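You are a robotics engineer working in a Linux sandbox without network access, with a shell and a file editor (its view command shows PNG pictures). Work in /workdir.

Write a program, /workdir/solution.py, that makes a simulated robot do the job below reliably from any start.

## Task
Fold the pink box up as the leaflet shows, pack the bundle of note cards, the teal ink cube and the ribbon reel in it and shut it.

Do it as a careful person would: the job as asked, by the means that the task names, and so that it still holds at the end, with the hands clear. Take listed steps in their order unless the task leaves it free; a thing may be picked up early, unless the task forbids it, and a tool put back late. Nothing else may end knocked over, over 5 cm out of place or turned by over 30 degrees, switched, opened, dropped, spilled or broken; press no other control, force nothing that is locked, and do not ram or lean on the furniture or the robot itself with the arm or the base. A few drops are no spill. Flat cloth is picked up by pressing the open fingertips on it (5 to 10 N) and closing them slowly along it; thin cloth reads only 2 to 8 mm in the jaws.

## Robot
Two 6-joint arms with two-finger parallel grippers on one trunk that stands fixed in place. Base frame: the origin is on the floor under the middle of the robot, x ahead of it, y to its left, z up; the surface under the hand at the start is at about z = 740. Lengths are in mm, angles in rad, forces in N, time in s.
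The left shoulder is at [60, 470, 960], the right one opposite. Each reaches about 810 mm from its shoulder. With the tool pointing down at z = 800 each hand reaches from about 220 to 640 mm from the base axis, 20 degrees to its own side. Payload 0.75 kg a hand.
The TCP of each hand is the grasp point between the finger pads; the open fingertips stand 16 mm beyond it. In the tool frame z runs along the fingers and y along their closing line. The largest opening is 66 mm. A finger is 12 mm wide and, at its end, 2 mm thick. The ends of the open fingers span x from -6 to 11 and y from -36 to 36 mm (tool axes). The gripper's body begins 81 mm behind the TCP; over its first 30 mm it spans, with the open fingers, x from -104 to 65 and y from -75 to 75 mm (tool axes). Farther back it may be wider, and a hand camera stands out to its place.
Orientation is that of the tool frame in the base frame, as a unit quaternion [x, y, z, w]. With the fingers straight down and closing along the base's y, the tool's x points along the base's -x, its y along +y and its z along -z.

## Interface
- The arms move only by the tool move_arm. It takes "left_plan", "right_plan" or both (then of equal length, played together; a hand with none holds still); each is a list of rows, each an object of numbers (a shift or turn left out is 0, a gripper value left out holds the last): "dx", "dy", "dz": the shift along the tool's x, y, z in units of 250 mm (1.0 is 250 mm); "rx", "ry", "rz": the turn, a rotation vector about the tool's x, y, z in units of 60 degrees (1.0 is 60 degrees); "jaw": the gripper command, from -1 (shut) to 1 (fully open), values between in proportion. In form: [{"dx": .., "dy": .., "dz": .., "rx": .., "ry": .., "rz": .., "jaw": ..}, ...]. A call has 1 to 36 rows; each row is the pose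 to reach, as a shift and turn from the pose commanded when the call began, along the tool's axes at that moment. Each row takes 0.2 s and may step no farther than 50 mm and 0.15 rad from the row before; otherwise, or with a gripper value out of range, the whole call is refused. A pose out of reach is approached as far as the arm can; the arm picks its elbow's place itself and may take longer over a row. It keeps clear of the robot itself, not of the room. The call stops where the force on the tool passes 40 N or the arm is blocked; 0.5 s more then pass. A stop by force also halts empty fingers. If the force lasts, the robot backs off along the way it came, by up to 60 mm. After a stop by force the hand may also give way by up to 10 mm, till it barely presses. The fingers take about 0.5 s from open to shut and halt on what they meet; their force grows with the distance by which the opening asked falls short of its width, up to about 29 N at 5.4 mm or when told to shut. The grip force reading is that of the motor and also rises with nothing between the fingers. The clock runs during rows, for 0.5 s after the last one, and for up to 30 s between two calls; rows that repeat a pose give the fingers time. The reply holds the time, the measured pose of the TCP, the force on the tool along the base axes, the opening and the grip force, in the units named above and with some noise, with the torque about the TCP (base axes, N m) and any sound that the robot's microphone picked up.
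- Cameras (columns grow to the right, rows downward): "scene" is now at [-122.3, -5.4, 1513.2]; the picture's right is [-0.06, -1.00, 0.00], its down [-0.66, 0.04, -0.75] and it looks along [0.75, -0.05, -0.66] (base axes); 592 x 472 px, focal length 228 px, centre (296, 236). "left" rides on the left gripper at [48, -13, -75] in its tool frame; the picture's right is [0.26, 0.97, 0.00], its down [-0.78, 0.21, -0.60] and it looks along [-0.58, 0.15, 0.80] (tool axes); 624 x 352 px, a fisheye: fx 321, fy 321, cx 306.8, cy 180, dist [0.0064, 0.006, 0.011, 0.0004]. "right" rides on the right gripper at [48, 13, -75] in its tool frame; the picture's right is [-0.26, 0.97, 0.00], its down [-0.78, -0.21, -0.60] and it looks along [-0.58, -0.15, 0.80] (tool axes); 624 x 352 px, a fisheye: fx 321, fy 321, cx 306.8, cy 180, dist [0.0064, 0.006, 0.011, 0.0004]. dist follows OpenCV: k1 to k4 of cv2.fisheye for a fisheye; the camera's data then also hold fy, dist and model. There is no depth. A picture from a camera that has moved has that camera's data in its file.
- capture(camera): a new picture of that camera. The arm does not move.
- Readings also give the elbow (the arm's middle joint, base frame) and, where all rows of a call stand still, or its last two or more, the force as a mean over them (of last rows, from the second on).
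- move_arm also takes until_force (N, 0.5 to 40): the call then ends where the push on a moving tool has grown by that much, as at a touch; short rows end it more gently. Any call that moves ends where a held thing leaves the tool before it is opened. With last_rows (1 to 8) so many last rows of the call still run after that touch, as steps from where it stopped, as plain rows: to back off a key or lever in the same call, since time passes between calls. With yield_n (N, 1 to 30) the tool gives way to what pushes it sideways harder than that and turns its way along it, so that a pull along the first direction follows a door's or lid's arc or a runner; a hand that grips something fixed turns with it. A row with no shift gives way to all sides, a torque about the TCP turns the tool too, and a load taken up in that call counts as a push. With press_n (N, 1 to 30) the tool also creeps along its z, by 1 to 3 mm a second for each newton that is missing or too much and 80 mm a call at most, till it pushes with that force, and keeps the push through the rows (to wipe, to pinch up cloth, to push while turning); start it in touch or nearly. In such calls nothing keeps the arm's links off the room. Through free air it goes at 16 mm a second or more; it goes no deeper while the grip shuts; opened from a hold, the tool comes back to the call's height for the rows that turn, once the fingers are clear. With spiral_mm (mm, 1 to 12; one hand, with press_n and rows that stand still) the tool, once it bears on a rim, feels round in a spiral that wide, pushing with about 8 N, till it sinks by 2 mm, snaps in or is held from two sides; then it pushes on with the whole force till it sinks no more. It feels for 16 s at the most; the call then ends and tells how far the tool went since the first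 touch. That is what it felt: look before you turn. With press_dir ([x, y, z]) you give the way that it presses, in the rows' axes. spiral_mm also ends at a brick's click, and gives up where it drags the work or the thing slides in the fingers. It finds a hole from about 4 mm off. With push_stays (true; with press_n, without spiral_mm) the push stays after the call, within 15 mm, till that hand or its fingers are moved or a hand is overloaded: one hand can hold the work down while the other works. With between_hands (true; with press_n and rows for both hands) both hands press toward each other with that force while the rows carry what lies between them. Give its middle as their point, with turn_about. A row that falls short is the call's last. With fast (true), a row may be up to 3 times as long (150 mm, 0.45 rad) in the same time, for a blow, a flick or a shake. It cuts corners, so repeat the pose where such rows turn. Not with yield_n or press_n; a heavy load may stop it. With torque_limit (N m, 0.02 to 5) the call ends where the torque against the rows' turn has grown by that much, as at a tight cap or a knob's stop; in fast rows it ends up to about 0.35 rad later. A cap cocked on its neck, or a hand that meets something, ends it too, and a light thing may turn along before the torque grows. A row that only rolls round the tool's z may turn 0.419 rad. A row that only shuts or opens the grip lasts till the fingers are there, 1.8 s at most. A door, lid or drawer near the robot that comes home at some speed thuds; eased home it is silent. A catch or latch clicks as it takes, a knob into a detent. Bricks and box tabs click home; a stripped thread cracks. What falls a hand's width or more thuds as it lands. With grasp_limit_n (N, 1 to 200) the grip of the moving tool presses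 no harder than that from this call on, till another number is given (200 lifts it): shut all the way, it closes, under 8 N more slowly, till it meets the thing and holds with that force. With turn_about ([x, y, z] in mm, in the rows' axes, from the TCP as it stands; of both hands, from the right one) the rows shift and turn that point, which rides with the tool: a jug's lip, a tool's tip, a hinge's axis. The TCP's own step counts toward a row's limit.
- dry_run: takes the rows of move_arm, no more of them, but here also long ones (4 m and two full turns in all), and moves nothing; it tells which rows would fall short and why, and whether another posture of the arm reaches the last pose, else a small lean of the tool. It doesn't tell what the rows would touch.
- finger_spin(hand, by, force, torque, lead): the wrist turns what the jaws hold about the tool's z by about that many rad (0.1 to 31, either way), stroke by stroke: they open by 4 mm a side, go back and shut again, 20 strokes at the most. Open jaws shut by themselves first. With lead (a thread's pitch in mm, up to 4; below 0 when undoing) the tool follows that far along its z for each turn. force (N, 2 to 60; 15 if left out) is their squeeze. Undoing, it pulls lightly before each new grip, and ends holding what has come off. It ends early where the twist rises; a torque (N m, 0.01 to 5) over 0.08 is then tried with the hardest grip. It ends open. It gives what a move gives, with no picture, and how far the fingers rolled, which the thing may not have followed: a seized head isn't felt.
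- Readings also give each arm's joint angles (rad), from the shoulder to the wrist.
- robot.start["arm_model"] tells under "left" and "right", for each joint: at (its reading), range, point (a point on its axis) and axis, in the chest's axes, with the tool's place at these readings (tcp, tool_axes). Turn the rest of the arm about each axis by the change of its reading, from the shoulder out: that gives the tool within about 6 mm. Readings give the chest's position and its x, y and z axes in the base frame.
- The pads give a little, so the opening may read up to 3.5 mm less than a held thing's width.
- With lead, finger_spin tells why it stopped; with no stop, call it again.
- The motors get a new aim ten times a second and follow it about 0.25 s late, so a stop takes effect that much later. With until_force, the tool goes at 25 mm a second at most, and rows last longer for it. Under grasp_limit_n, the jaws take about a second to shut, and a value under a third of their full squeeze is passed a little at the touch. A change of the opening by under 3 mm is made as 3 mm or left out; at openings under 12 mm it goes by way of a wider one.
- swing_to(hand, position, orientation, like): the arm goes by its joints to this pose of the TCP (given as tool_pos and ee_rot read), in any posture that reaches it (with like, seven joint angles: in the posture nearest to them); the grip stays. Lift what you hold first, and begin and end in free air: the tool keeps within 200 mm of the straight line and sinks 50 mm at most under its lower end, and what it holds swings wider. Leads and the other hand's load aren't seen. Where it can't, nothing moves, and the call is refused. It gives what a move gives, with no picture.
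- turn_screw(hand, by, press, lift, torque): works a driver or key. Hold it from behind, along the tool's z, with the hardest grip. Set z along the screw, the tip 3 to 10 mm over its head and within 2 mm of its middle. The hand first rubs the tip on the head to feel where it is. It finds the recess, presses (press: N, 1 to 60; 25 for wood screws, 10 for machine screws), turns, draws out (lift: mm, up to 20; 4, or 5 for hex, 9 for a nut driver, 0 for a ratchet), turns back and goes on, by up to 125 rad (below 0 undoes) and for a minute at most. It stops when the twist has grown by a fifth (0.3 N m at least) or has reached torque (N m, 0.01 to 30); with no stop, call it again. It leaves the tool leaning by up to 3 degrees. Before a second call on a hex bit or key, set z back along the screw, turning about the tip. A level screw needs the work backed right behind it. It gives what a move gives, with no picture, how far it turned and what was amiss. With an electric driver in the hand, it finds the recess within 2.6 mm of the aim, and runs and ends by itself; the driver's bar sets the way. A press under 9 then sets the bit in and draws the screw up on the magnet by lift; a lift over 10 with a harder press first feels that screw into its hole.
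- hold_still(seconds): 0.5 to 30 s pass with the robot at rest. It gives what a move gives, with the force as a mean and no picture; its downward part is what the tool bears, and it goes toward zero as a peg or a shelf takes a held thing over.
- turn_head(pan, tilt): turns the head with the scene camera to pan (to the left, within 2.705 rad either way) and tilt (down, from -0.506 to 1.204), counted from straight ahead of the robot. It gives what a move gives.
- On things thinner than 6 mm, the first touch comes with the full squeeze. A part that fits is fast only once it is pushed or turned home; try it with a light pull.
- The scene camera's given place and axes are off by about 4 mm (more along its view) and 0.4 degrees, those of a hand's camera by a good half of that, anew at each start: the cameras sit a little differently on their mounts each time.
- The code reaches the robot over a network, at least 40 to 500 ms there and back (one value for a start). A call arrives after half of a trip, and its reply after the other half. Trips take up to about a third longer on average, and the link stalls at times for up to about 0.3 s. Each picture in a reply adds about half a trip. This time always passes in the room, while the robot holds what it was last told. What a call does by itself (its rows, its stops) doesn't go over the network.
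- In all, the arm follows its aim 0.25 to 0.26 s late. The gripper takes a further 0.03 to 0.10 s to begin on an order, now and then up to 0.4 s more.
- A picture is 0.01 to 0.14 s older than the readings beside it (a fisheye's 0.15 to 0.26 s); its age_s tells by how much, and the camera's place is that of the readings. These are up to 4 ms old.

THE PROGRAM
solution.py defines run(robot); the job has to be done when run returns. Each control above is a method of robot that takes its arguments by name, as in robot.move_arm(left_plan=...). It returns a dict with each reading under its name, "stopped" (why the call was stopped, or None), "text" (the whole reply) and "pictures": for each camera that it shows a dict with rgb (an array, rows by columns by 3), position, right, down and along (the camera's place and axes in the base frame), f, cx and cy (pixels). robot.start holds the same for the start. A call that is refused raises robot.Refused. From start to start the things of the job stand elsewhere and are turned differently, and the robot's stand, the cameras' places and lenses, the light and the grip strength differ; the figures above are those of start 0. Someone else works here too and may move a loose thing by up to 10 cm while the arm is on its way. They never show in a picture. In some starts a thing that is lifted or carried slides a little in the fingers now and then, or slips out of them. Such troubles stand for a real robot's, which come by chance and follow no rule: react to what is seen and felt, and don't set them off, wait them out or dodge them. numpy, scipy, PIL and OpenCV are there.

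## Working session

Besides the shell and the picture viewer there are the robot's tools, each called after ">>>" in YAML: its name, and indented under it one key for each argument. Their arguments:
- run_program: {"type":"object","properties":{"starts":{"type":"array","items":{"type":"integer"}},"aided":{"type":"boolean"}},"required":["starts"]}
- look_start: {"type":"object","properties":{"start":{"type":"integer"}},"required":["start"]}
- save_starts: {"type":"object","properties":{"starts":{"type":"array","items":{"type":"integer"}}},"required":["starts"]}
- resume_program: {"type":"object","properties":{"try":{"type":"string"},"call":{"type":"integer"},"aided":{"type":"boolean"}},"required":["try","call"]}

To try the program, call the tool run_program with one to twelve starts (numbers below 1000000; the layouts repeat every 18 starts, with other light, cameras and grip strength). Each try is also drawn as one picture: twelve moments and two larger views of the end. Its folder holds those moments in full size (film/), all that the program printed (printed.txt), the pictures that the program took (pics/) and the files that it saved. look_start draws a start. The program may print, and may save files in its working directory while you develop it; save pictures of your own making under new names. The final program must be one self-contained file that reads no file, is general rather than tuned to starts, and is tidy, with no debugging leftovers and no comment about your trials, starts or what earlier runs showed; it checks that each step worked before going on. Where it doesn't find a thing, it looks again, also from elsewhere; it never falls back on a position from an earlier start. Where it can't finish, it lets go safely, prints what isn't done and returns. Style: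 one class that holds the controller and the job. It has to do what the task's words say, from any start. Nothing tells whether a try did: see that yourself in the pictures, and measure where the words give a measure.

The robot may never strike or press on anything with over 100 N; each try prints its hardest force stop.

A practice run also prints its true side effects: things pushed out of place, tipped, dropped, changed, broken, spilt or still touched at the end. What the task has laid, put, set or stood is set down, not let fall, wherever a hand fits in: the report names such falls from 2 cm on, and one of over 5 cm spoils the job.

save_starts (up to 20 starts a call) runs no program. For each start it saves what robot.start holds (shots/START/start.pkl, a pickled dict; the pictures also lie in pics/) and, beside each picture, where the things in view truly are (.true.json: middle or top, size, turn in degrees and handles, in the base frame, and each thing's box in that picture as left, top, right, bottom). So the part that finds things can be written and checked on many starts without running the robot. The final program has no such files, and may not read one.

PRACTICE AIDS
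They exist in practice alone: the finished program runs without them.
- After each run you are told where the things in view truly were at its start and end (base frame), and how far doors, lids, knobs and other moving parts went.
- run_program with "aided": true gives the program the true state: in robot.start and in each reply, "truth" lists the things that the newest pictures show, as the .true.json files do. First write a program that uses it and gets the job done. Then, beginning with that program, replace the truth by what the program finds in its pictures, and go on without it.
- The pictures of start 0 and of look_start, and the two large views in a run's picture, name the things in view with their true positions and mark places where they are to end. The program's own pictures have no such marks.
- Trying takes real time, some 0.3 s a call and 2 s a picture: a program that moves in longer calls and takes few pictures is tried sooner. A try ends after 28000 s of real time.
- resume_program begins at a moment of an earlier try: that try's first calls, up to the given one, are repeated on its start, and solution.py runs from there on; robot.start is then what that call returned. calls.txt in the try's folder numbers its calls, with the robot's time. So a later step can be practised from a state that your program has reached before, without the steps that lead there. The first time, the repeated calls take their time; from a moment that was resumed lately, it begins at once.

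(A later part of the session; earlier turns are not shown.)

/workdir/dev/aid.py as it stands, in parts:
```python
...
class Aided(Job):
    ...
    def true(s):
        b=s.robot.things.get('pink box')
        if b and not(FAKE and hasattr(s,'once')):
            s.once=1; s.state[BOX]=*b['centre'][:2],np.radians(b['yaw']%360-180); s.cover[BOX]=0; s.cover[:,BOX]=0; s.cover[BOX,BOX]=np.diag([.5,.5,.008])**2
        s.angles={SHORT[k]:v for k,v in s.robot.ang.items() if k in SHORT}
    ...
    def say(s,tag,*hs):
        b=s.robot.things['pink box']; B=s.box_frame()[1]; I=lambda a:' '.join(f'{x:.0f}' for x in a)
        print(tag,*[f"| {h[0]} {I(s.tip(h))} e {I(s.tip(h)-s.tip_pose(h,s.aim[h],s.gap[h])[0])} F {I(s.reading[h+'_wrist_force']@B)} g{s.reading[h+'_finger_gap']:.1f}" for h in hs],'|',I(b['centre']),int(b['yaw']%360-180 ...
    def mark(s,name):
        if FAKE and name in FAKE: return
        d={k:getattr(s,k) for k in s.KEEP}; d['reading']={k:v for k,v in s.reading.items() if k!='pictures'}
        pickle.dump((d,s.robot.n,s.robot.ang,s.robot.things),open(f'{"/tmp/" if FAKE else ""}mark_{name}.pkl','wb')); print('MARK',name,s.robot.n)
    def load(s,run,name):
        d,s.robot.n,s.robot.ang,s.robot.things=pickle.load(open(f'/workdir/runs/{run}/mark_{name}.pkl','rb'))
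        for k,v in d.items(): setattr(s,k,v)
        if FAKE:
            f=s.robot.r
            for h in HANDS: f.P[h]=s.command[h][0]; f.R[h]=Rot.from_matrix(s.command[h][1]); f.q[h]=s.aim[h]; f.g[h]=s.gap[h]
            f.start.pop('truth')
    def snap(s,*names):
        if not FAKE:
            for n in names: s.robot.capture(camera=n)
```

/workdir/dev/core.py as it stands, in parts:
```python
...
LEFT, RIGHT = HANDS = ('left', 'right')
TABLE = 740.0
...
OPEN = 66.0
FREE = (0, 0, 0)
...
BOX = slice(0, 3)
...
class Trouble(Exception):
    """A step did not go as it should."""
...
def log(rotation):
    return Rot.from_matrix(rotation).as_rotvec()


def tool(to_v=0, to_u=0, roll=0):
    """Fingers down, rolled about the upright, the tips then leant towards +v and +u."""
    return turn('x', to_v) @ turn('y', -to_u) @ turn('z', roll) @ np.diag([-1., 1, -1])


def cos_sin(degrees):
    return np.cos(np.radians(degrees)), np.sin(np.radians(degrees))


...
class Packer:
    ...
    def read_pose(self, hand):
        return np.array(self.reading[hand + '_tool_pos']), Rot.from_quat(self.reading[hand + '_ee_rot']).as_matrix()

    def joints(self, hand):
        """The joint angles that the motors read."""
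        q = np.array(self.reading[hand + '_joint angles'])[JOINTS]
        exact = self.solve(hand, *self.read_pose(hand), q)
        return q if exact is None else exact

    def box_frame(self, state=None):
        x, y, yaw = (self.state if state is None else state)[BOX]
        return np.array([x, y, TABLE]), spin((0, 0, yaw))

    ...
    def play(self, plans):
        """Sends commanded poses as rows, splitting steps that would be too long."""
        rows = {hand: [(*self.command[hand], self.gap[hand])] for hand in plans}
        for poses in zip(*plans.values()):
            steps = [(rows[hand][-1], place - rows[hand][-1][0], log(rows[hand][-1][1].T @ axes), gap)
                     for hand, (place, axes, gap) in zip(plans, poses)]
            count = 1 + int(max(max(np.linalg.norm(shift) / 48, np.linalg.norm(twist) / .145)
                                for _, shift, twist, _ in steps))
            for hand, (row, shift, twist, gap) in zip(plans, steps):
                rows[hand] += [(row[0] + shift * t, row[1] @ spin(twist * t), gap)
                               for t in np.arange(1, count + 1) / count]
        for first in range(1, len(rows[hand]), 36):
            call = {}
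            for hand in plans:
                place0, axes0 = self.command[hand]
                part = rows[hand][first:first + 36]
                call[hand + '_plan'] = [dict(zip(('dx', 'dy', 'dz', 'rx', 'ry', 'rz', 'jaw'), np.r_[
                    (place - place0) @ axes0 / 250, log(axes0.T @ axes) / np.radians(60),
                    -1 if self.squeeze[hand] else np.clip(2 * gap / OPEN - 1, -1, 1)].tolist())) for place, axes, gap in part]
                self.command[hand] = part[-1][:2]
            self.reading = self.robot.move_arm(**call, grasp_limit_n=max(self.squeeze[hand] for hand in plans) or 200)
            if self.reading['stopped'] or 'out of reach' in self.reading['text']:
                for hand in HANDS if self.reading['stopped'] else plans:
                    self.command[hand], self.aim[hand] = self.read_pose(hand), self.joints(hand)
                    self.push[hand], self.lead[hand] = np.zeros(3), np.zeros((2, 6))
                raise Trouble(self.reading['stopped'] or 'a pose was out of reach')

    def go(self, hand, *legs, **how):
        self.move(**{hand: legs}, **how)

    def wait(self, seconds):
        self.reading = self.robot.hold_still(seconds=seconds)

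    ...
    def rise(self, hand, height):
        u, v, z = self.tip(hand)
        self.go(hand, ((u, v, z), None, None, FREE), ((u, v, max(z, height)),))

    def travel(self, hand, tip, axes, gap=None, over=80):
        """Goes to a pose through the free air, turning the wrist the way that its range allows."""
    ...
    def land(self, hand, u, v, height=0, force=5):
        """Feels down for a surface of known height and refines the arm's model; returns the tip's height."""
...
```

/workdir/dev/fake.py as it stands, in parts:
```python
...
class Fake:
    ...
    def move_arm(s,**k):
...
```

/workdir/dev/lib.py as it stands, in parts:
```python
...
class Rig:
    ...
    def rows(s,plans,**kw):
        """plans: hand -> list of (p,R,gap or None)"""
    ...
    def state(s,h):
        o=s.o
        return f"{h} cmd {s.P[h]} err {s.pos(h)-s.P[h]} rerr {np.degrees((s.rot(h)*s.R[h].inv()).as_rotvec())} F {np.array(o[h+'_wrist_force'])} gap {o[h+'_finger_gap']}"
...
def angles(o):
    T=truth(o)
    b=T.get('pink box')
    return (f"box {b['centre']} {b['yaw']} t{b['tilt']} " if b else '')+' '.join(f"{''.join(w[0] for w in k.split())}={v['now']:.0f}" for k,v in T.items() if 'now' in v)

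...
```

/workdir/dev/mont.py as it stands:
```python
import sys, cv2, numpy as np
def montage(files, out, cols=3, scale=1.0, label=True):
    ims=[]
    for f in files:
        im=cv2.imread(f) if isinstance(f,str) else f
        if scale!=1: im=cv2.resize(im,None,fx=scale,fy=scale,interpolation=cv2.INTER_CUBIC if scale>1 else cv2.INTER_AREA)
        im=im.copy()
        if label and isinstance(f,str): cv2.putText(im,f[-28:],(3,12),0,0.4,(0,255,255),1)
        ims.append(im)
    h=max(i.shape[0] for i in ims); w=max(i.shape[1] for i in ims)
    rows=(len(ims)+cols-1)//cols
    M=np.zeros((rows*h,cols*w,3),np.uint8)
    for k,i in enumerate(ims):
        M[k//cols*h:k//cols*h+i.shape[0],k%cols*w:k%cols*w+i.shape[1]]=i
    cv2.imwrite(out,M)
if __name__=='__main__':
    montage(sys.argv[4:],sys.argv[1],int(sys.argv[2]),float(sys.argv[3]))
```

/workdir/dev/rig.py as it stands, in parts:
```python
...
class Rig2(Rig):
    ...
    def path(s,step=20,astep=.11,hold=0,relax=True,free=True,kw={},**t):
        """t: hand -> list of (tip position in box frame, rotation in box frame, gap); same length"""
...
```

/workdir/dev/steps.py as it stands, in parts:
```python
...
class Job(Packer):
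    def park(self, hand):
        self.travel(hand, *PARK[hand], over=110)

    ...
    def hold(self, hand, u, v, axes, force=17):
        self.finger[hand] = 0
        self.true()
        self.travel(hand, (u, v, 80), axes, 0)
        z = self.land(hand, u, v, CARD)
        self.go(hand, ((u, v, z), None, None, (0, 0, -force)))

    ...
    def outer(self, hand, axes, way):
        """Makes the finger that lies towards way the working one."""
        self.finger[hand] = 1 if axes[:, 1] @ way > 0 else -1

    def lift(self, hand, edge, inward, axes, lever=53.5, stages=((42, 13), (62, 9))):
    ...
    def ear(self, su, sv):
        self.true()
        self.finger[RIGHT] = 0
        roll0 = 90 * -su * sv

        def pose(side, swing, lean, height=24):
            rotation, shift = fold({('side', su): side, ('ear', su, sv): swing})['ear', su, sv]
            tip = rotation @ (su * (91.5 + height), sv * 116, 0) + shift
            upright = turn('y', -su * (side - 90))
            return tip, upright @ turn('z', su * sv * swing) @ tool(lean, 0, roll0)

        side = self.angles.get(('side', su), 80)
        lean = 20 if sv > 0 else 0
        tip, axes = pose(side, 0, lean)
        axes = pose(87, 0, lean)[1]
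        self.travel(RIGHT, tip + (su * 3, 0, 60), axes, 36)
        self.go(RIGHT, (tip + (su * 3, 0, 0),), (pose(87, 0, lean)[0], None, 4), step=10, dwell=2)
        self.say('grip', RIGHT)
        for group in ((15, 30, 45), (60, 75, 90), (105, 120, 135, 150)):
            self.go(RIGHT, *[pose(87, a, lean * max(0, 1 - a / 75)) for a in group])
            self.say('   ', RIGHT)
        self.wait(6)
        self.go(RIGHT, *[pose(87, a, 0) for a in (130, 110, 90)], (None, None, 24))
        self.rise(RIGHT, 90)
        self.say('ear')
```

```bash
cd /workdir; python3 - <<'E'
import re
s=open('dev/core.py').read()
old=s[s.index("        for first in range(1, len(rows[hand]), 36):"):s.index("    def go(self")]
new='''        first = 1
        while first < len(rows[hand]):
            call = {}
            for hand in plans:
                place0, axes0 = self.command[hand]
                part = rows[hand][first:first + 36]
                call[hand + '_plan'] = [dict(zip(('dx', 'dy', 'dz', 'rx', 'ry', 'rz', 'jaw'), np.r_[
                    (place - place0) @ axes0 / 250, log(axes0.T @ axes) / np.radians(60),
                    -1 if self.squeeze[hand] else np.clip(2 * gap / OPEN - 1, -1, 1)].tolist())) for place, axes, gap in part]
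                self.command[hand] = part[-1][:2]
            self.reading = self.robot.move_arm(**call, grasp_limit_n=max(self.squeeze[hand] for hand in plans) or 200)
            first += 36
            if self.reading['stopped'] or 'out of reach' in self.reading['text']:
                for hand in HANDS if self.reading['stopped'] else plans:
                    self.command[hand], self.aim[hand] = self.read_pose(hand), self.joints(hand)
                    self.push[hand], self.lead[hand] = np.zeros(3), np.zeros((2, 6))
                raise Trouble(self.reading['stopped'] or 'a pose was out of reach')

    def grip(self, hand, gap, squeeze=0):
        """Sets the opening at once, or shuts the fingers with a limited force."""
        self.gap[hand], self.squeeze[hand] = gap, squeeze
        self.play({hand: [(*self.command[hand], gap)] * 2})

'''
s=s.replace(old,new)
open('dev/core.py','w').write(s)
s=open('dev/steps.py').read()
s=s.replace("""        self.go(RIGHT, (tip + (su * 3, 0, 0),), (pose(87, 0, lean)[0], None, 4), step=10, dwell=2)
""","""        self.go(RIGHT, (tip + (su * 3, 0, 0),), (pose(87, 0, lean)[0],), step=10)
        self.grip(RIGHT, 3, 5)
""")
s=s.replace("""        self.go(RIGHT, *[pose(87, a, 0) for a in (130, 110, 90)], (None, None, 24))
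""","""        self.go(RIGHT, *[pose(87, a, 0) for a in (130, 110, 90)])
        self.grip(RIGHT, 24)
""")
open('dev/steps.py','w').write(s)
E
cat > solution.py <<'E'
import sys; sys.path.insert(0,'/workdir/dev')
from aid import *
L,R=HANDS
def run(robot):
    g=Aided(robot); g.load('046_start5','sides')
    g.hold(L,0,115,tool(-28,10,90))
    g.ear(1,-1); g.ear(-1,-1)
    g.hold(L,-50,150,tool(-25,20,140)); g.ear(1,1)
    g.park(R); g.hold(L,70,180,tool(-30,0,90))
    g.ear(-1,1); g.park(L); g.park(R); g.mark('ears')
    g.snap('scene')
E
python3 dev/fk.py 5
```

```text
fake done 66 calls 194 s
```

>>> resume_program:
  try: "046_start5"
  call: 106
  aided: true

```text
start 5: the program ran to its end; ended at 533 s after 70 calls; force stops 0; side effects: none; picture: runs/047_start5/film.png
truly, at the start (base frame, mm): pink box middle [409.0, -114.0, 741.0], turned -176.0 degrees; bundle of note cards middle [460.0, 163.0, 757.0], turned -86.0 degrees; pink box inside top [409.0, -116.0, 743.0], turned -176.0 degrees; teal ink cube middle [369.0, 157.0, 757.0], turned -86.0 degrees; ribbon reel middle [293.0, 151.0, 757.0], turned -86.0 degrees; order board middle [383.0, 158.0, 744.0], turned -86.0 degrees; folded yellow t-shirt middle [381.0, 411.0, 792.0], turned -90.0 degrees; pink box inner wall middle [398.0, 53.0, 741.0], turned to -0.0 degrees (shut 90.0, open 0.0); folded yellow t-shirt middle [387.0, 405.0, 771.0], turned -89.0 degrees; pink box wall top middle [400.0, 23.0, 741.0], turned to -0.0 degrees (shut 90.0, open 0.0); pink box right side middle [291.0, -122.0, 741.0], turned to 0.0 degrees (shut 90.0, open 0.0); pink box right front ear middle [284.0, -15.0, 741.0], turned to -0.0 degrees (shut 90.0, open 0.0); folded yellow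 t-shirt middle [390.0, 409.0, 750.0], turned -91.0 degrees; pink box front wall middle [402.0, -6.0, 741.0], turned to -0.0 degrees (shut 90.0, open 0.0); pink box right back ear middle [298.0, -230.0, 741.0], turned to 0.0 degrees (shut 90.0, open 0.0); pink box left front ear middle [520.0, 1.0, 741.0], turned to -0.0 degrees (shut 90.0, open 0.0)
truly, at the end (base frame, mm): pink box middle [406.0, -175.0, 742.0], turned 179.0 degrees; bundle of note cards middle [460.0, 163.0, 757.0], turned -86.0 degrees; pink box inside top [406.0, -177.0, 743.0], turned 179.0 degrees; teal ink cube middle [369.0, 157.0, 757.0], turned -86.0 degrees; ribbon reel middle [293.0, 151.0, 757.0], turned -86.0 degrees; pink box lid flap middle [402.0, -485.0, 742.0], turned to 0.0 degrees (shut 90.0, open 0.0); order board middle [383.0, 158.0, 744.0], turned -86.0 degrees; pink box lid middle [403.0, -386.0, 741.0], turned to 0.0 degrees (shut 90.0, open 0.0); pink box right lid wing middle [296.0, -388.0, 742.0], turned to 0.1 degrees (shut 90.0, open 0.0); pink box left lid wing middle [511.0, -391.0, 742.0], turned to 0.2 degrees (shut 90.0, open 0.0); pink box inner wall middle [407.0, -7.0, 742.0], turned to 0.1 degrees (shut 90.0, open 0.0); pink box back wall middle [404.0, -283.0, 742.0], turned to -0.0 degrees (shut 90.0, open 0.0); pink box wall top middle [407.0, -37.0, 742.0], turned to -0.1 degrees (shut 90.0, open 0.0); pink box right back ear middle [338.0, -253.0, 772.0], turned to 88.2 degrees (shut 90.0, open 0.0); pink box left back ear middle [472.0, -256.0, 773.0], turned to 86.5 degrees (shut 90.0, open 0.0); pink box right front ear middle [340.0, -94.0, 772.0], turned to 86.9 degrees (shut 90.0, open 0.0)
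truly, parts that move: pink box inner wall turns from 90 (shut) to 0 (open) degrees: -0 at the start, -0 to 2.2 on the way, 0.1 at the end; pink box wall top turns from 90 (shut) to 0 (open) degrees: -0 at the start, -0.2 to 1.6 on the way, -0.1 at the end; pink box right side turns from 90 (shut) to 0 (open) degrees: 0 at the start, 0 to 137.2 on the way, 81.3 at the end; pink box right front ear turns from 90 (shut) to 0 (open) degrees: -0 at the start, -5.4 to 147.5 on the way, 86.9 at the end; pink box front wall turns from 90 (shut) to 0 (open) degrees: -0 at the start, -3.8 to 0.5 on the way, 0 at the end; pink box right back ear turns from 90 (shut) to 0 (open) degrees: 0 at the start, -5.3 to 149.8 on the way, 88.2 at the end; pink box left front ear turns from 90 (shut) to 0 (open) degrees: -0 at the start, -3.9 to 145.2 on the way, 85.5 at the end; pink box lid flap turns from 90 (shut) to 0 (open) degrees: 0.1 at the start, 0 to 0.1 on the way, 0 at the end
[land l -1.2] grip | r 92 -116 25 e -1 0 -1 F 5 1 1 g2.4 | 407 -176 742 -2  rs=81 ls=86
    | r 66 -105 27 e 0 0 -0 F 6 4 -2 g2.4 | 407 -176 741 -1  rs=81 lbe=44 ls=86
    | r 54 -77 28 e -1 1 0 F 2 1 -1 g2.4 | 407 -175 742 -2  rs=81 lbe=89 ls=86
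    | r 72 -45 27 e -2 1 0 F 0 0 -0 g2.7 | 407 -175 741 -2  rs=81 lbe=147 ls=84
ear | 407 -175 742 -1  rs=81 lbe=87 ls=80
grip | r -94 -118 26 e -2 -2 0 F -1 -2 1 g2.0 | 407 -175 742 -2  rs=87 lbe=87 ls=80
    | r -66 -105 27 e 0 -1 0 F 1 -1 -1 g2.0 | 407 -175 741 -2  rs=87 rbe=45 lbe=87 ls=80
    | r -54 -77 28 e 1 1 0 F 1 -0 -3 g2.4 | 407 -175 741 -2  rs=87 rbe=90 lbe=87 ls=80
    | r -73 -43 27 e 1 3 0 F 4 7 -3 g2.4 | 407 -176 741 -1  rs=86 rbe=150 lbe=87 ls=80
ear | 406 -176 742 -1  rs=81 rbe=88 lbe=87 ls=80
[land l -0.6] grip | r 92 115 23 e -1 -1 -3 F 8 7 1 g2.7 | 406 -176 742 -1  rs=81 rbe=88 lbe=87 ls=86
    | r 67 104 25 e 1 -1 -2 F -4 -3 -3 g2.7 | 406 -176 742 -1  rs=81 rbe=88 lfe=44 lbe=87 ls=86
    | r 55 77 25 e 0 -1 -2 F 8 9 -2 g2.7 | 405 -176 742 -1  rs=81 fw=-2 rbe=88 lfe=91 lbe=87 ls=87
    | r 73 48 29 e -1 3 3 F 9 9 -0 g3.7 | 405 -176 745 -1  iw=2 wt=2 rs=81 fw=-4 rbe=88 lfe=145 lbe=87 ls=81
ear | 403 -176 742 -2  rs=81 rbe=88 lfe=86 lbe=86 ls=80
[land l -1.8] grip | r -94 116 26 e -1 -0 1 F 0 2 0 g2.4 | 402 -174 742 -2  rs=87 rbe=88 lfe=86 lbe=86 ls=80
    | r -68 105 26 e -2 -0 -1 F -1 -2 -2 g2.7 | 403 -174 743 -1 t1 rs=90 rfe=45 rbe=88 lfe=86 lbe=86 ls=80
    | r -56 79 27 e -1 1 -0 F -1 1 -4 g2.7 | 403 -174 743 -2 t1 rs=91 rfe=90 rbe=88 lfe=86 lbe=86 ls=80
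    | r -73 46 28 e 1 1 2 F -3 -2 -2 g3.1 | 406 -175 742 0  rs=86 rfe=148 rbe=88 lfe=86 lbe=86 ls=80
ear | 405 -175 742 -1  rs=81 rfe=87 rbe=88 lfe=86 lbe=86 ls=80
MARK ears 175
```

```bash
cd /workdir; cat >> dev/steps.py <<'E'

    def front(self):
        self.hold(RIGHT, 20, -35, tool(30, 0, -90), 20)
        self.lift(LEFT, (-10, 194), (0, -1), tool(-28, 10, 0), 112.4, ((25, 9), (85, 6)))

    def roll(self):
        self.true()
        u = -25
        axes = tool(-18, 25, 0)
        self.outer(LEFT, axes, (0, -1, 0))
        rest = self.angles.get('front', 50)

        def arc(a, centre, radius):
            c, s = cos_sin(a)
            return (u, centre[0] + radius * c + 4 * s, centre[1] + radius * s - 4 * c)

        self.travel(LEFT, np.add(arc(rest, (81.6, 1.5), 100), (0, 20, 0)), axes, 46, over=130)
        self.go(LEFT, *[(arc(a, (81.6, 1.5), 100), None, None, (0, -2, 0)) for a in np.linspace(rest, 90, 5)], step=8)
        self.say('upright', LEFT, RIGHT)
        for a in (120, 150, 180):
            c, s = cos_sin(a)
            self.go(LEFT, *[(arc(b, (79, 55), 42), tool(-10, 30, 0), None, (0, -4 * s, 4 * c)) for b in (a - 15, a)], step=6)
            self.say('over', LEFT)
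        for z in (45, 32, 20):
            self.go(LEFT, ((u, 40, z), None, None, (0, 0, -4)), step=5)
            self.say('down', LEFT)
        self.finger[LEFT] = 0
        self.go(LEFT, (None, None, None, FREE))
        self.go(LEFT, ((u, 70, 20), None, 28), ((u, 78, 22), None, 14), step=3)
        self.say('shut', LEFT)
        self.rise(RIGHT, 30)
        self.grip(LEFT, 9, 200)
        self.wait(2)
        self.say('squeezed', LEFT)
        self.grip(LEFT, 30)
        self.rise(LEFT, 90)
        self.say('left')
E
cat > solution.py <<'E'
import sys; sys.path.insert(0,'/workdir/dev')
from aid import *
L,R=HANDS
def run(robot):
    g=Aided(robot); g.load('047_start5','ears')
    g.front(); g.mark('lifted'); g.roll()
    g.park(L); g.park(R); g.mark('front')
    g.snap('scene')
E
python3 dev/fk.py 5
```

```text
fake done 43 calls 107 s
```

>>> resume_program:
  try: "047_start5"
  call: 175
  aided: true

```text
start 5: the program crashed; ended at 625 s after 31 calls; force stops 1, the hardest at 40 N; side effects: order box is still touched; order box front is still touched; order box inner is still touched; picture: runs/048_start5/film.png
truly, at the start (base frame, mm): pink box middle [409.0, -114.0, 741.0], turned -176.0 degrees; bundle of note cards middle [460.0, 163.0, 757.0], turned -86.0 degrees; pink box inside top [409.0, -116.0, 743.0], turned -176.0 degrees; teal ink cube middle [369.0, 157.0, 757.0], turned -86.0 degrees; ribbon reel middle [293.0, 151.0, 757.0], turned -86.0 degrees; order board middle [383.0, 158.0, 744.0], turned -86.0 degrees; folded yellow t-shirt middle [381.0, 411.0, 792.0], turned -90.0 degrees; pink box inner wall middle [398.0, 53.0, 741.0], turned to -0.0 degrees (shut 90.0, open 0.0); folded yellow t-shirt middle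 [387.0, 405.0, 771.0], turned -89.0 degrees; pink box wall top middle [400.0, 23.0, 741.0], turned to -0.0 degrees (shut 90.0, open 0.0); pink box right side middle [291.0, -122.0, 741.0], turned to 0.0 degrees (shut 90.0, open 0.0); pink box right front ear middle [284.0, -15.0, 741.0], turned to -0.0 degrees (shut 90.0, open 0.0); folded yellow t-shirt middle [390.0, 409.0, 750.0], turned -91.0 degrees; pink box front wall middle [402.0, -6.0, 741.0], turned to -0.0 degrees (shut 90.0, open 0.0); pink box right back ear middle [298.0, -230.0, 741.0], turned to 0.0 degrees (shut 90.0, open 0.0); pink box left front ear middle [520.0, 1.0, 741.0], turned to -0.0 degrees (shut 90.0, open 0.0)
truly, at the end (base frame, mm): pink box middle [413.0, -181.0, 741.0], turned 178.0 degrees; bundle of note cards middle [460.0, 163.0, 757.0], turned -86.0 degrees; pink box inside top [413.0, -182.0, 743.0], turned 178.0 degrees; teal ink cube middle [369.0, 157.0, 757.0], turned -86.0 degrees; ribbon reel middle [293.0, 151.0, 757.0], turned -86.0 degrees; pink box inner wall middle [414.0, -132.0, 798.0], turned to 53.0 degrees (shut 90.0, open 0.0); pink box wall top middle [415.0, -104.0, 797.0], turned to 37.4 degrees (shut 90.0, open 0.0); pink box right front ear middle [347.0, -110.0, 772.0], turned to 108.7 degrees (shut 90.0, open 0.0); pink box front wall middle [415.0, -100.0, 768.0], turned to 92.6 degrees (shut 90.0, open 0.0); pink box back wall middle [410.0, -289.0, 741.0], turned to 0.1 degrees (shut 90.0, open 0.0); pink box left back ear middle [478.0, -269.0, 772.0], turned to 73.5 degrees (shut 90.0, open 0.0); pink box right back ear middle [344.0, -258.0, 772.0], turned to 88.0 degrees (shut 90.0, open 0.0); pink box left side middle [508.0, -183.0, 768.0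], turned to 81.1 degrees (shut 90.0, open 0.0); pink box right side middle [317.0, -178.0, 768.0], turned to 81.2 degrees (shut 90.0, open 0.0); pink box left front ear middle [483.0, -113.0, 772.0], turned to 106.6 degrees (shut 90.0, open 0.0); pink box lid middle [407.0, -392.0, 742.0], turned to -0.1 degrees (shut 90.0, open 0.0)
truly, parts that move: pink box inner wall turns from 90 (shut) to 0 (open) degrees: -0 at the start, -0.3 to 53 on the way, 53 at the end; pink box wall top turns from 90 (shut) to 0 (open) degrees: -0 at the start, -0.2 to 48.1 on the way, 37.4 at the end; pink box right side turns from 90 (shut) to 0 (open) degrees: 0 at the start, 0 to 91.4 on the way, 81.2 at the end; pink box right front ear turns from 90 (shut) to 0 (open) degrees: -0 at the start, -0.9 to 147.5 on the way, 108.7 at the end; pink box front wall turns from 90 (shut) to 0 (open) degrees: -0 at the start, -3.8 to 93.2 on the way, 92.6 at the end; pink box right back ear turns from 90 (shut) to 0 (open) degrees: 0 at the start, -0.9 to 149.8 on the way, 88 at the end; pink box left front ear turns from 90 (shut) to 0 (open) degrees: -0 at the start, -1 to 145.2 on the way, 106.6 at the end; pink box lid flap turns from 90 (shut) to 0 (open) degrees: 0 at the start, 0 to 0.1 on the way, 0 at the end
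[land r 0.1] [land l -0.4]   up | l -14 169 58 e -4 -12 10 F -2 3 -7 g65.6 | r 14 -39 5 e -2 -2 -0 F -0 -4 19 g0.0 | 409 -176 741 0  rs=81 rfe=87 rbe=88 lfe=86 lbe=74 ls=80
off | 409 -176 741 0  rs=81 rfe=87 rbe=88 lfe=86 lbe=74 ls=80
[land l -0.4]   up | l -10 89 113 e 0 -2 -0 F -16 25 -2 g65.6 | r 15 -37 5 e -1 -3 -0 F 1 -2 18 g0.0 | 410 -177 741 0  rs=81 rfe=87 fw=34 rbe=88 lfe=86 lbe=74 ls=80
off | 410 -177 741 0  rs=81 rfe=87 fw=34 rbe=88 lfe=86 lbe=74 ls=80
MARK lifted 199
upright | l -24 85 102 e 1 -0 0 F -8 20 0 g45.6 | r 16 -40 5 e 1 -7 -0 F 0 -6 16 g0.0 | 412 -180 741 -2  iw=6 wt=7 rs=81 rfe=88 fw=85 rbe=88 lfe=88 lbe=74 ls=80
over | l -26 61 94 e -1 -0 1 F -10 27 3 g45.2 | 412 -180 741 -2  iw=12 wt=16 rs=81 rfe=110 fw=93 rbe=88 lfe=107 lbe=74 ls=80
over | l -27 45 78 e -2 -0 -1 F -11 29 3 g45.6 | 412 -180 741 -2  iw=13 wt=48 rs=81 rfe=112 fw=93 rbe=88 lfe=107 lbe=74 ls=79
over | l -24 36 67 e 1 -1 8 F -5 11 11 g44.9 | 413 -180 741 -2  iw=42 wt=40 rs=81 rfe=111 fw=93 rbe=88 lfe=107 lbe=74 ls=80
down | l -24 36 64 e 1 -4 19 F 7 -21 8 g44.9 | 413 -180 741 -2  iw=47 wt=40 rs=81 rfe=109 fw=93 rbe=88 lfe=107 lbe=74 ls=81
  !! 206 stopped in row 5 (left hand): the force on the tool passed its limit at 40 N (the readings are from after the stop); the commanded pose is now the mea
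Traceback (most recent call last):
  File "solution.py", line 6, in run
    g.front(); g.mark('lifted'); g.roll()
                                 ~~~~~~^^
  File "/workdir/dev/steps.py", line 160, in roll
    self.go(LEFT, ((u, 40, z), None, None, (0, 0, -4)), step=5)
    ~~~~~~~^^^^^^^^^^^^^^^^^^^^^^^^^^^^^^^^^^^^^^^^^^^^^^^^^^^^
  File "/workdir/dev/core.py", line 295, in go
    self.move(**{hand: legs}, **how)
    ~~~~~~~~~^^^^^^^^^^^^^^^^^^^^^^^
  File "/workdir/dev/core.py", line 254, in move
    self.play(plans)
    ~~~~~~~~~^^^^^^^
  File "/workdir/dev/core.py", line 287, in play
    raise Trouble(self.reading['stopped'] or 'a pose was out of reach')
core.Trouble: stopped in row 5 (left hand): the force on the tool passed its limit at 40 N (the readings are from after the stop); the commanded pose is now the measured one
```

```bash
cd /workdir; python3 - <<'E'
import json,glob,numpy as np
for s in range(18):
    T={}
    for f in glob.glob(f'shots/{s}/**/*.true.json',recursive=True):
        d=json.load(open(f)); L=d if isinstance(d,list) else d.get('things',d)
        for t in L: T[t['name']+(str(round(t['centre'][0]/50)) if 'shirt' in t['name'] else '')]=t
    b=T['order board']; a=np.radians(b['yaw']); c=np.array(b['centre'][:2]); e=np.array([np.cos(a),np.sin(a)]); n=np.array([-e[1],e[0]])
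    C=np.array([c+e*i*b['size'][0]/2+n*j*b['size'][1]/2 for i in(1,-1) for j in(1,-1)])
    k=C[:,1].argmin()
    G=[(T[g]['centre'][:2]) for g in ('bundle of note cards','teal ink cube','ribbon reel')]
    print(s,'board',c,b['yaw'],'lowest',C[k].round(),'goods',G,[round(np.hypot(g[0]-60,g[1]-470)) for g in G],[(k[:12],[round(x) for x in v['centre'][:2]]) for k,v in T.items() if not any(w in k for w in('pink','board','cards','teal ink','ribbon reel')) and 200<v['centre'][0]<680 and -560<v['centre'][1]<100])
E
```

```text
0 board [520. 156.] -103.0 lowest [635.  78.] goods [[596.0, 139.0], [506.0, 159.0], [432.0, 176.0]] [630, 544, 474] []Traceback (most recent call last):
  File "<stdin>", line 7, in <module>
KeyError: 'order board'
```

```bash
cd /workdir; python3 - <<'E'
import json,glob,numpy as np
for s in range(18):
    T={}
    for f in glob.glob(f'shots/{s}/**/*.true.json',recursive=True):
        d=json.load(open(f)); L=d if isinstance(d,list) else d.get('things',d)
        for t in L: T[t['name']+(str(round(t['centre'][0]/50)) if 'shirt' in t['name'] else '')]=t
    b=T.get('order board')
    if b:
        a=np.radians(b['yaw']); c=np.array(b['centre'][:2]); e=np.array([np.cos(a),np.sin(a)]); n=np.array([-e[1],e[0]])
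        C=np.array([c+e*i*b['size'][0]/2+n*j*b['size'][1]/2 for i in(1,-1) for j in(1,-1)])
        k=C[:,1].argmin(); B=(c.tolist(),b['yaw'],C[k].round().tolist())
    else: B=None
    G=[(T[g]['centre'][:2]) for g in ('bundle of note cards','teal ink cube','ribbon reel') if g in T]
    print(s,B,G,[round(np.hypot(g[0]-60,g[1]-470)) for g in G],[(k[:12],[round(x) for x in v['centre'][:2]]) for k,v in T.items() if not any(w in k for w in('pink','board','cards','teal ink','ribbon reel')) and 200<v['centre'][0]<680 and -560<v['centre'][1]<100])
E
python3 dev/mont.py dev/v/all.png 6 0.5 $(for s in $(seq 0 17); do ls shots/$s/pics/*scene.png 2>/dev/null | head -1; done); ls shots/3 shots/3/*
```

```text
0 ([520.0, 156.0], -103.0, [635.0, 78.0]) [[596.0, 139.0], [506.0, 159.0], [432.0, 176.0]] [630, 544, 474] []
1 None [[412.0, 209.0], [504.0, 212.0], [580.0, 215.0]] [438, 514, 579] []
2 ([414.0, 123.0], 89.0, [543.0, 71.0]) [[336.0, 123.0], [428.0, 122.0], [504.0, 122.0]] [443, 506, 564] []
3 ([514.0, 123.0], 70.0, [619.0, 32.0]) [[440.0, 149.0], [527.0, 118.0], [598.0, 92.0]] [497, 585, 658] []
4 ([425.0, 235.0], 105.0, [312.0, 153.0]) [[350.0, 214.0], [439.0, 238.0], [512.0, 258.0]] [387, 444, 499] []
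5 ([383.0, 158.0], -86.0, [257.0, 99.0]) [[460.0, 163.0], [369.0, 157.0], [293.0, 151.0]] [504, 440, 395] []
6 None [[551.0, 75.0], [471.0, 120.0], [404.0, 157.0]] [630, 540, 465] []
7 None [[556.0, 158.0], [467.0, 137.0], [393.0, 119.0]] [586, 526, 484] []
8 ([411.0, 220.0], -92.0, [539.0, 165.0]) [[489.0, 217.0], [397.0, 220.0], [321.0, 222.0]] [498, 420, 360] []
9 ([415.0, 170.0], -89.0, [286.0, 118.0]) [[493.0, 171.0], [401.0, 170.0], [325.0, 169.0]] [526, 454, 401] []
10 ([395.0, 78.0], -86.0, [269.0, 19.0]) [[473.0, 83.0], [381.0, 77.0], [305.0, 71.0]] [566, 507, 468] []
11 ([469.0, 181.0], -107.0, [579.0, 95.0]) [[544.0, 159.0], [456.0, 185.0], [383.0, 207.0]] [575, 488, 417] []
12 None [[514.0, 237.0], [428.0, 270.0], [357.0, 297.0]] [510, 419, 344] []
13 ([412.0, 187.0], 107.0, [302.0, 101.0]) [[337.0, 164.0], [425.0, 191.0], [498.0, 214.0]] [413, 459, 507] []
14 ([401.0, 141.0], -88.0, [273.0, 86.0]) [[479.0, 143.0], [387.0, 140.0], [311.0, 137.0]] [531, 465, 417] []
15 ([438.0, 103.0], -95.0, [563.0, 42.0]) [[515.0, 97.0], [424.0, 105.0], [348.0, 111.0]] [588, 515, 460] []
16 ([478.0, 127.0], -91.0, [607.0, 75.0]) [[556.0, 126.0], [464.0, 127.0], [388.0, 128.0]] [604, 530, 474] []
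17 ([419.0, 133.0], -107.0, [529.0, 47.0]) [[494.0, 110.0], [406.0, 137.0], [333.0, 159.0]] [564, 480, 414] []
shots/3/start.pkl

shots/3:
pics
start.pkl

shots/3/pics:
000_left.json
000_left.png
000_left.true.json
000_right.json
000_right.png
000_right.true.json
000_scene.json
000_scene.png
000_scene.true.json
```

```bash
cd /workdir; python3 - <<'E'
s=open('dev/steps.py').read()
s=s[:s.index("    def front(self):")]+'''    def slide(self, hand, x, y):
        """Draws the box to a new place with the finger that holds it down."""
        origin, box = self.box_frame()
        way = (x - origin[0], y - origin[1], 0) @ box
        end = self.tip(hand) + way
        self.go(hand, (None, None, None, (0, 0, -9)), (end, None, None, 4 * way / np.linalg.norm(way) - (0, 0, 9)), step=8)
        self.state[:2] = x, y
        self.go(hand, (None, None, None, (0, 0, -17)))

    def front(self):
        self.hold(RIGHT, 0, -25, tool(22, 0, -90), 20)
        self.lift(LEFT, (-10, 194), (0, -1), tool(-28, 10, 0), 112.4, ((25, 9), (85, 6)))
        self.travel(LEFT, (-60, 290, 150), tool(-10, 10, 0), 56)
        self.slide(RIGHT, 360, -95)
        self.say('slid', RIGHT)

    def roll(self):
        self.true()
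        u = -15
        axes = tool(-18, 10, 0)
        self.outer(LEFT, axes, (0, -1, 0))
        rest = 45

        def arc(a, centre, radius):
            c, s = cos_sin(a)
            return (u, centre[0] + radius * c + 3 * s, centre[1] + radius * s - 2 * c)

        self.travel(LEFT, np.add(arc(rest, (81.6, 1.5), 100), (0, 20, 0)), axes, 58, over=130)
        self.go(LEFT, *[(arc(a, (81.6, 1.5), 100), None, None, (0, -2, 0)) for a in np.linspace(rest, 90, 5)], step=8)
        self.say('upright', LEFT, RIGHT)
        for a in (120, 145, 165):
            c, s = cos_sin(a)
            self.go(LEFT, *[(arc(b, (80, 56), 40), tool(-5, 10, 0), None, (0, -4 * s, 5 * c)) for b in (a - 12, a)], step=6)
            self.say('over', LEFT)
        for a in (180, 195, 210, 225, 240, 255):
            c, s = cos_sin(a)
            tip = arc(a, (77, 56), 33)
            self.go(LEFT, (tip, tool(0, 10, 0), 87 - tip[1], (0, -3 * s, 7 * c)), step=4)
            self.say('down', LEFT)
        self.finger[LEFT] = 0
        self.go(LEFT, (None, None, None, FREE))
        self.go(LEFT, ((u, 78.3, 20),), step=3)
        self.say('shut', LEFT)
        self.rise(RIGHT, 30)
        self.grip(LEFT, 9, 200)
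        self.wait(2)
        self.say('squeezed', LEFT)
        self.grip(LEFT, 30)
        self.rise(LEFT, 90)
        self.say('left')
'''
open('dev/steps.py','w').write(s)
E
python3 dev/fk.py 5
```

```text
run:6 roll:174 14 rail eye
run:6 roll:177 17 rail eye
run:6 roll:178 17 rail eye
run:6 roll:180 12 rail eye
run:6 roll:181 12 rail eye
run:6 roll:184 12 rail eye
run:6 roll:185 12 rail eye
fake done 49 calls 116 s
```

>>> resume_program:
  try: "047_start5"
  call: 175
  aided: true

```text
start 5: the program ran to its end; ended at 662 s after 50 calls; force stops 0; side effects: none; picture: runs/049_start5/film.png
truly, at the start (base frame, mm): pink box middle [409.0, -114.0, 741.0], turned -176.0 degrees; bundle of note cards middle [460.0, 163.0, 757.0], turned -86.0 degrees; pink box inside top [409.0, -116.0, 743.0], turned -176.0 degrees; teal ink cube middle [369.0, 157.0, 757.0], turned -86.0 degrees; ribbon reel middle [293.0, 151.0, 757.0], turned -86.0 degrees; order board middle [383.0, 158.0, 744.0], turned -86.0 degrees; folded yellow t-shirt middle [381.0, 411.0, 792.0], turned -90.0 degrees; pink box inner wall middle [398.0, 53.0, 741.0], turned to -0.0 degrees (shut 90.0, open 0.0); folded yellow t-shirt middle [387.0, 405.0, 771.0], turned -89.0 degrees; pink box wall top middle [400.0, 23.0, 741.0], turned to -0.0 degrees (shut 90.0, open 0.0); pink box right side middle [291.0, -122.0, 741.0], turned to 0.0 degrees (shut 90.0, open 0.0); pink box right front ear middle [284.0, -15.0, 741.0], turned to -0.0 degrees (shut 90.0, open 0.0); folded yellow t-shirt middle [390.0, 409.0, 750.0], turned -91.0 degrees; pink box front wall middle [402.0, -6.0, 741.0], turned to -0.0 degrees (shut 90.0, open 0.0); pink box right back ear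 middle [298.0, -230.0, 741.0], turned to 0.0 degrees (shut 90.0, open 0.0); pink box left front ear middle [520.0, 1.0, 741.0], turned to -0.0 degrees (shut 90.0, open 0.0)
truly, at the end (base frame, mm): pink box middle [376.0, -120.0, 741.0], turned -179.0 degrees; bundle of note cards middle [460.0, 163.0, 757.0], turned -86.0 degrees; pink box inside top [376.0, -122.0, 743.0], turned -179.0 degrees; teal ink cube middle [369.0, 157.0, 757.0], turned -86.0 degrees; ribbon reel middle [293.0, 151.0, 757.0], turned -86.0 degrees; pink box lid flap middle [379.0, -430.0, 742.0], turned to 0.0 degrees (shut 90.0, open 0.0); order board middle [383.0, 158.0, 744.0], turned -86.0 degrees; pink box lid middle [378.0, -332.0, 742.0], turned to -0.0 degrees (shut 90.0, open 0.0); pink box inner wall middle [374.0, 40.0, 776.0], turned to 0.1 degrees (shut 90.0, open 0.0); pink box left lid wing middle [486.0, -334.0, 742.0], turned to 0.2 degrees (shut 90.0, open 0.0); pink box right lid wing middle [271.0, -336.0, 742.0], turned to 0.1 degrees (shut 90.0, open 0.0); folded yellow t-shirt middle [381.0, 411.0, 792.0], turned -90.0 degrees; pink box wall top middle [374.0, 14.0, 763.0], turned to 4.5 degrees (shut 90.0, open 0.0); folded yellow t-shirt middle [387.0, 405.0, 771.0], turned -89.0 degrees; pink box back wall middle [377.0, -229.0, 742.0], turned to 0.0 degrees (shut 90.0, open 0.0); pink box left back ear middle [444.0, -200.0, 773.0], turned to 86.1 degrees (shut 90.0, open 0.0)
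truly, parts that move: pink box inner wall turns from 90 (shut) to 0 (open) degrees: -0 at the start, -1.6 to 8.1 on the way, 0.1 at the end; pink box wall top turns from 90 (shut) to 0 (open) degrees: -0 at the start, -0.1 to 14.3 on the way, 4.5 at the end; pink box right side turns from 90 (shut) to 0 (open) degrees: 0 at the start, 0 to 81.3 on the way, 81 at the end; pink box right front ear turns from 90 (shut) to 0 (open) degrees: -0 at the start, -0 to 86.9 on the way, 86.5 at the end; pink box front wall turns from 90 (shut) to 0 (open) degrees: -0 at the start, -0 to 28.2 on the way, 21.6 at the end; pink box right back ear turns from 90 (shut) to 0 (open) degrees: 0 at the start, 0 to 88.2 on the way, 87.8 at the end; pink box left front ear turns from 90 (shut) to 0 (open) degrees: -0 at the start, -0 to 85.5 on the way, 85.1 at the end; pink box lid flap turns from 90 (shut) to 0 (open) degrees: 0 at the start, 0 to 0 on the way, 0 at the end
[land r -0.2] [land l -0.5]   up | l -14 168 58 e -4 -12 10 F -2 2 -7 g65.6 | r -1 -27 5 e -2 -2 -0 F 2 -4 18 g0.0 | 405 -176 741 -1  iw=-2 wt=3 rs=81 rfe=87 rbe=88 lfe=86 lbe=86 ls=80
off | 405 -176 741 -1  iw=-2 wt=3 rs=81 rfe=87 rbe=88 lfe=86 lbe=86 ls=80
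[land l -0.5]   up | l -9 89 114 e 1 -2 1 F -16 24 -2 g65.6 | r -0 -27 5 e -1 -3 -0 F 0 -2 17 g0.0 | 405 -177 741 -1  wt=4 rs=81 rfe=87 fw=23 rbe=88 lfe=86 lbe=86 ls=80
off | 405 -177 741 -1  wt=4 rs=81 rfe=87 fw=23 rbe=88 lfe=86 lbe=86 ls=80
slid | r -2 -29 4 e -2 -2 -1 F 5 4 12 g0.0 | 376 -120 741 1  wt=4 rs=81 rfe=86 fw=22 rbe=88 lfe=85 lbe=86 ls=80
MARK lifted 202
upright | l -18 81 102 e -3 -4 1 F -11 15 -0 g58.5 | r -19 -3 4 e -2 -2 -1 F -3 -1 11 g0.0 | 376 -120 741 1  wt=4 rs=81 rfe=86 fw=22 rbe=88 lfe=85 lbe=86 ls=80
over | l -20 59 90 e -5 -4 -2 F -11 21 -2 g58.5 | 376 -120 741 1  wt=4 rs=81 rfe=86 fw=22 rbe=88 lfe=85 lbe=86 ls=80
over | l -19 47 76 e -4 -2 -5 F -12 23 -1 g58.5 | 376 -120 741 1  wt=4 rs=81 rfe=86 fw=22 rbe=88 lfe=85 lbe=86 ls=80
over | l -18 42 61 e -3 0 -7 F -12 23 1 g58.5 | 376 -120 741 1  wt=4 rs=81 rfe=86 fw=22 rbe=88 lfe=85 lbe=86 ls=80
down | l -17 47 48 e -2 3 -10 F -13 29 1 g42.5 | 376 -120 741 1  wt=4 rs=81 rfe=86 fw=22 rbe=88 lfe=85 lbe=86 ls=80
down | l -17 48 39 e -2 3 -11 F -2 1 3 g42.8 | 376 -120 741 1  wt=4 rs=81 rfe=86 fw=22 rbe=88 lfe=85 lbe=86 ls=80
down | l -17 50 33 e -2 3 -9 F -3 5 4 g39.8 | 376 -120 741 1  wt=4 rs=81 rfe=86 fw=22 rbe=88 lfe=85 lbe=86 ls=80
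down | l -17 51 32 e -2 -0 -2 F 6 -16 0 g36.7 | 376 -120 741 1  wt=4 rs=81 rfe=86 fw=22 rbe=88 lfe=85 lbe=86 ls=80
down | l -15 55 32 e -0 -3 3 F 14 -28 -0 g28.6 | 376 -120 741 1  wt=4 rs=81 rfe=86 fw=22 rbe=88 lfe=85 lbe=86 ls=80
down | l -15 62 31 e -0 -3 7 F 12 -27 1 g21.8 | 376 -120 741 1  wt=4 rs=81 rfe=86 fw=22 rbe=88 lfe=85 lbe=86 ls=80
shut | l -18 73 25 e -3 -6 5 F 8 -16 1 g21.8 | 376 -120 741 1  wt=4 rs=81 rfe=86 fw=22 rbe=88 lfe=85 lbe=86 ls=80
squeezed | l -18 75 24 e -3 -3 4 F -5 9 1 g0.0 | 376 -120 741 1  wt=4 rs=81 rfe=86 fw=22 rbe=88 lfe=85 lbe=86 ls=80
left | 376 -120 741 1  wt=4 rs=81 rfe=86 fw=22 rbe=88 lfe=85 lbe=86 ls=80
MARK front 224
```

```bash
cd /workdir; python3 - <<'E'
s=open('dev/steps.py').read()
a=s.index("    def slide(self"); b=s.index("    def roll(self)")
s=s[:a]+'''    def shift(self, x, y):
        """Takes the box by its near side and slides it to a new place, square to the robot."""
        self.true()
        self.finger[RIGHT] = 0
        tip, axes = np.array([-93, -10, 26.]), tool(0, 3, -90)
        self.travel(RIGHT, tip + (-3, 0, 55), axes, 36)
        self.go(RIGHT, (tip + (-3, 0, 0),), (tip,), step=10)
        self.grip(RIGHT, 3, 12)
        origin, box = self.box_frame()
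        self.go(RIGHT, (((x, y, TABLE) + tip - origin) @ box, box.T @ axes), step=10, dwell=2)
        self.grip(RIGHT, 24)
        self.state[BOX] = x, y, 0
        self.rise(RIGHT, 80)
        self.say('shifted')

    def heave(self, hand, u, sv, lever, axes, top, force, depth):
        """One stroke that takes the end of a flat chain of panels up."""
        self.true()
        inward, up = np.array([0, -sv, 0.]), np.array([0, 0, 1.])
        self.outer(hand, axes, -inward)
        start = np.array([u, sv * (81.6 + lever), 0.])
        self.travel(hand, start - 12 * inward + 25 * up, axes, OPEN, 80 if self.tip(hand)[2] > 70 else 15)
        start[2] = self.land(hand, *(start - 9 * inward)[:2], force=3)
        self.go(hand, (start + 2 * inward, None, None, 3 * inward - 2 * up), (start + depth[0] * inward, None, None, force * inward - up), step=3)
        self.say('  in', hand)
        for part in np.linspace(0, top, 13)[1:].reshape(3, -1):
            legs = []
            for a in part:
                c, s = cos_sin(a)
                radius = lever - np.interp(a, (0, top), depth)
                legs.append((start + (lever - radius * c) * inward + radius * s * up, None, None, force * c * inward + up))
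            self.go(hand, *legs, step=3 if top < 40 else 6)
            self.say('  up', hand)
        self.wait(3)
        self.go(hand, (start - 12 * inward + (self.tip(hand)[2] - 10) * up, None, None, FREE), step=10)
        self.say('off')

    def front(self):
        self.hold(RIGHT, 0, -10, tool(22, 0, -90), 20)
        self.heave(LEFT, -10, 1, 112.4, tool(-28, 10, 0), 18, 5, (2, 3))
        self.heave(LEFT, -10, 1, 112.4, tool(-28, 10, 0), 85, 4, (5, 22))
        self.park(LEFT)
        self.shift(350, -90)
        self.hold(RIGHT, 20, -25, tool(22, -8, -90), 20)

'''+s[b:]
s=s.replace("u = -15\n        axes = tool(-18, 10, 0)","u = -35\n        axes = tool(-18, 20, 0)").replace("tool(-5, 10, 0)","tool(-5, 20, 0)").replace("tool(0, 10, 0), 87","tool(0, 20, 0), 87")
s=s.replace("        rest = 45\n","        rest = self.angles['front']\n")
s=s.replace("(0, -4 * s, 5 * c)","(0, -3 * s, 3 * c)").replace("(0, -3 * s, 7 * c)","(0, -2 * s, 4 * c)")
open('dev/steps.py','w').write(s)
E
python3 dev/fk.py 5
```

```text
fake done 57 calls 123 s
```

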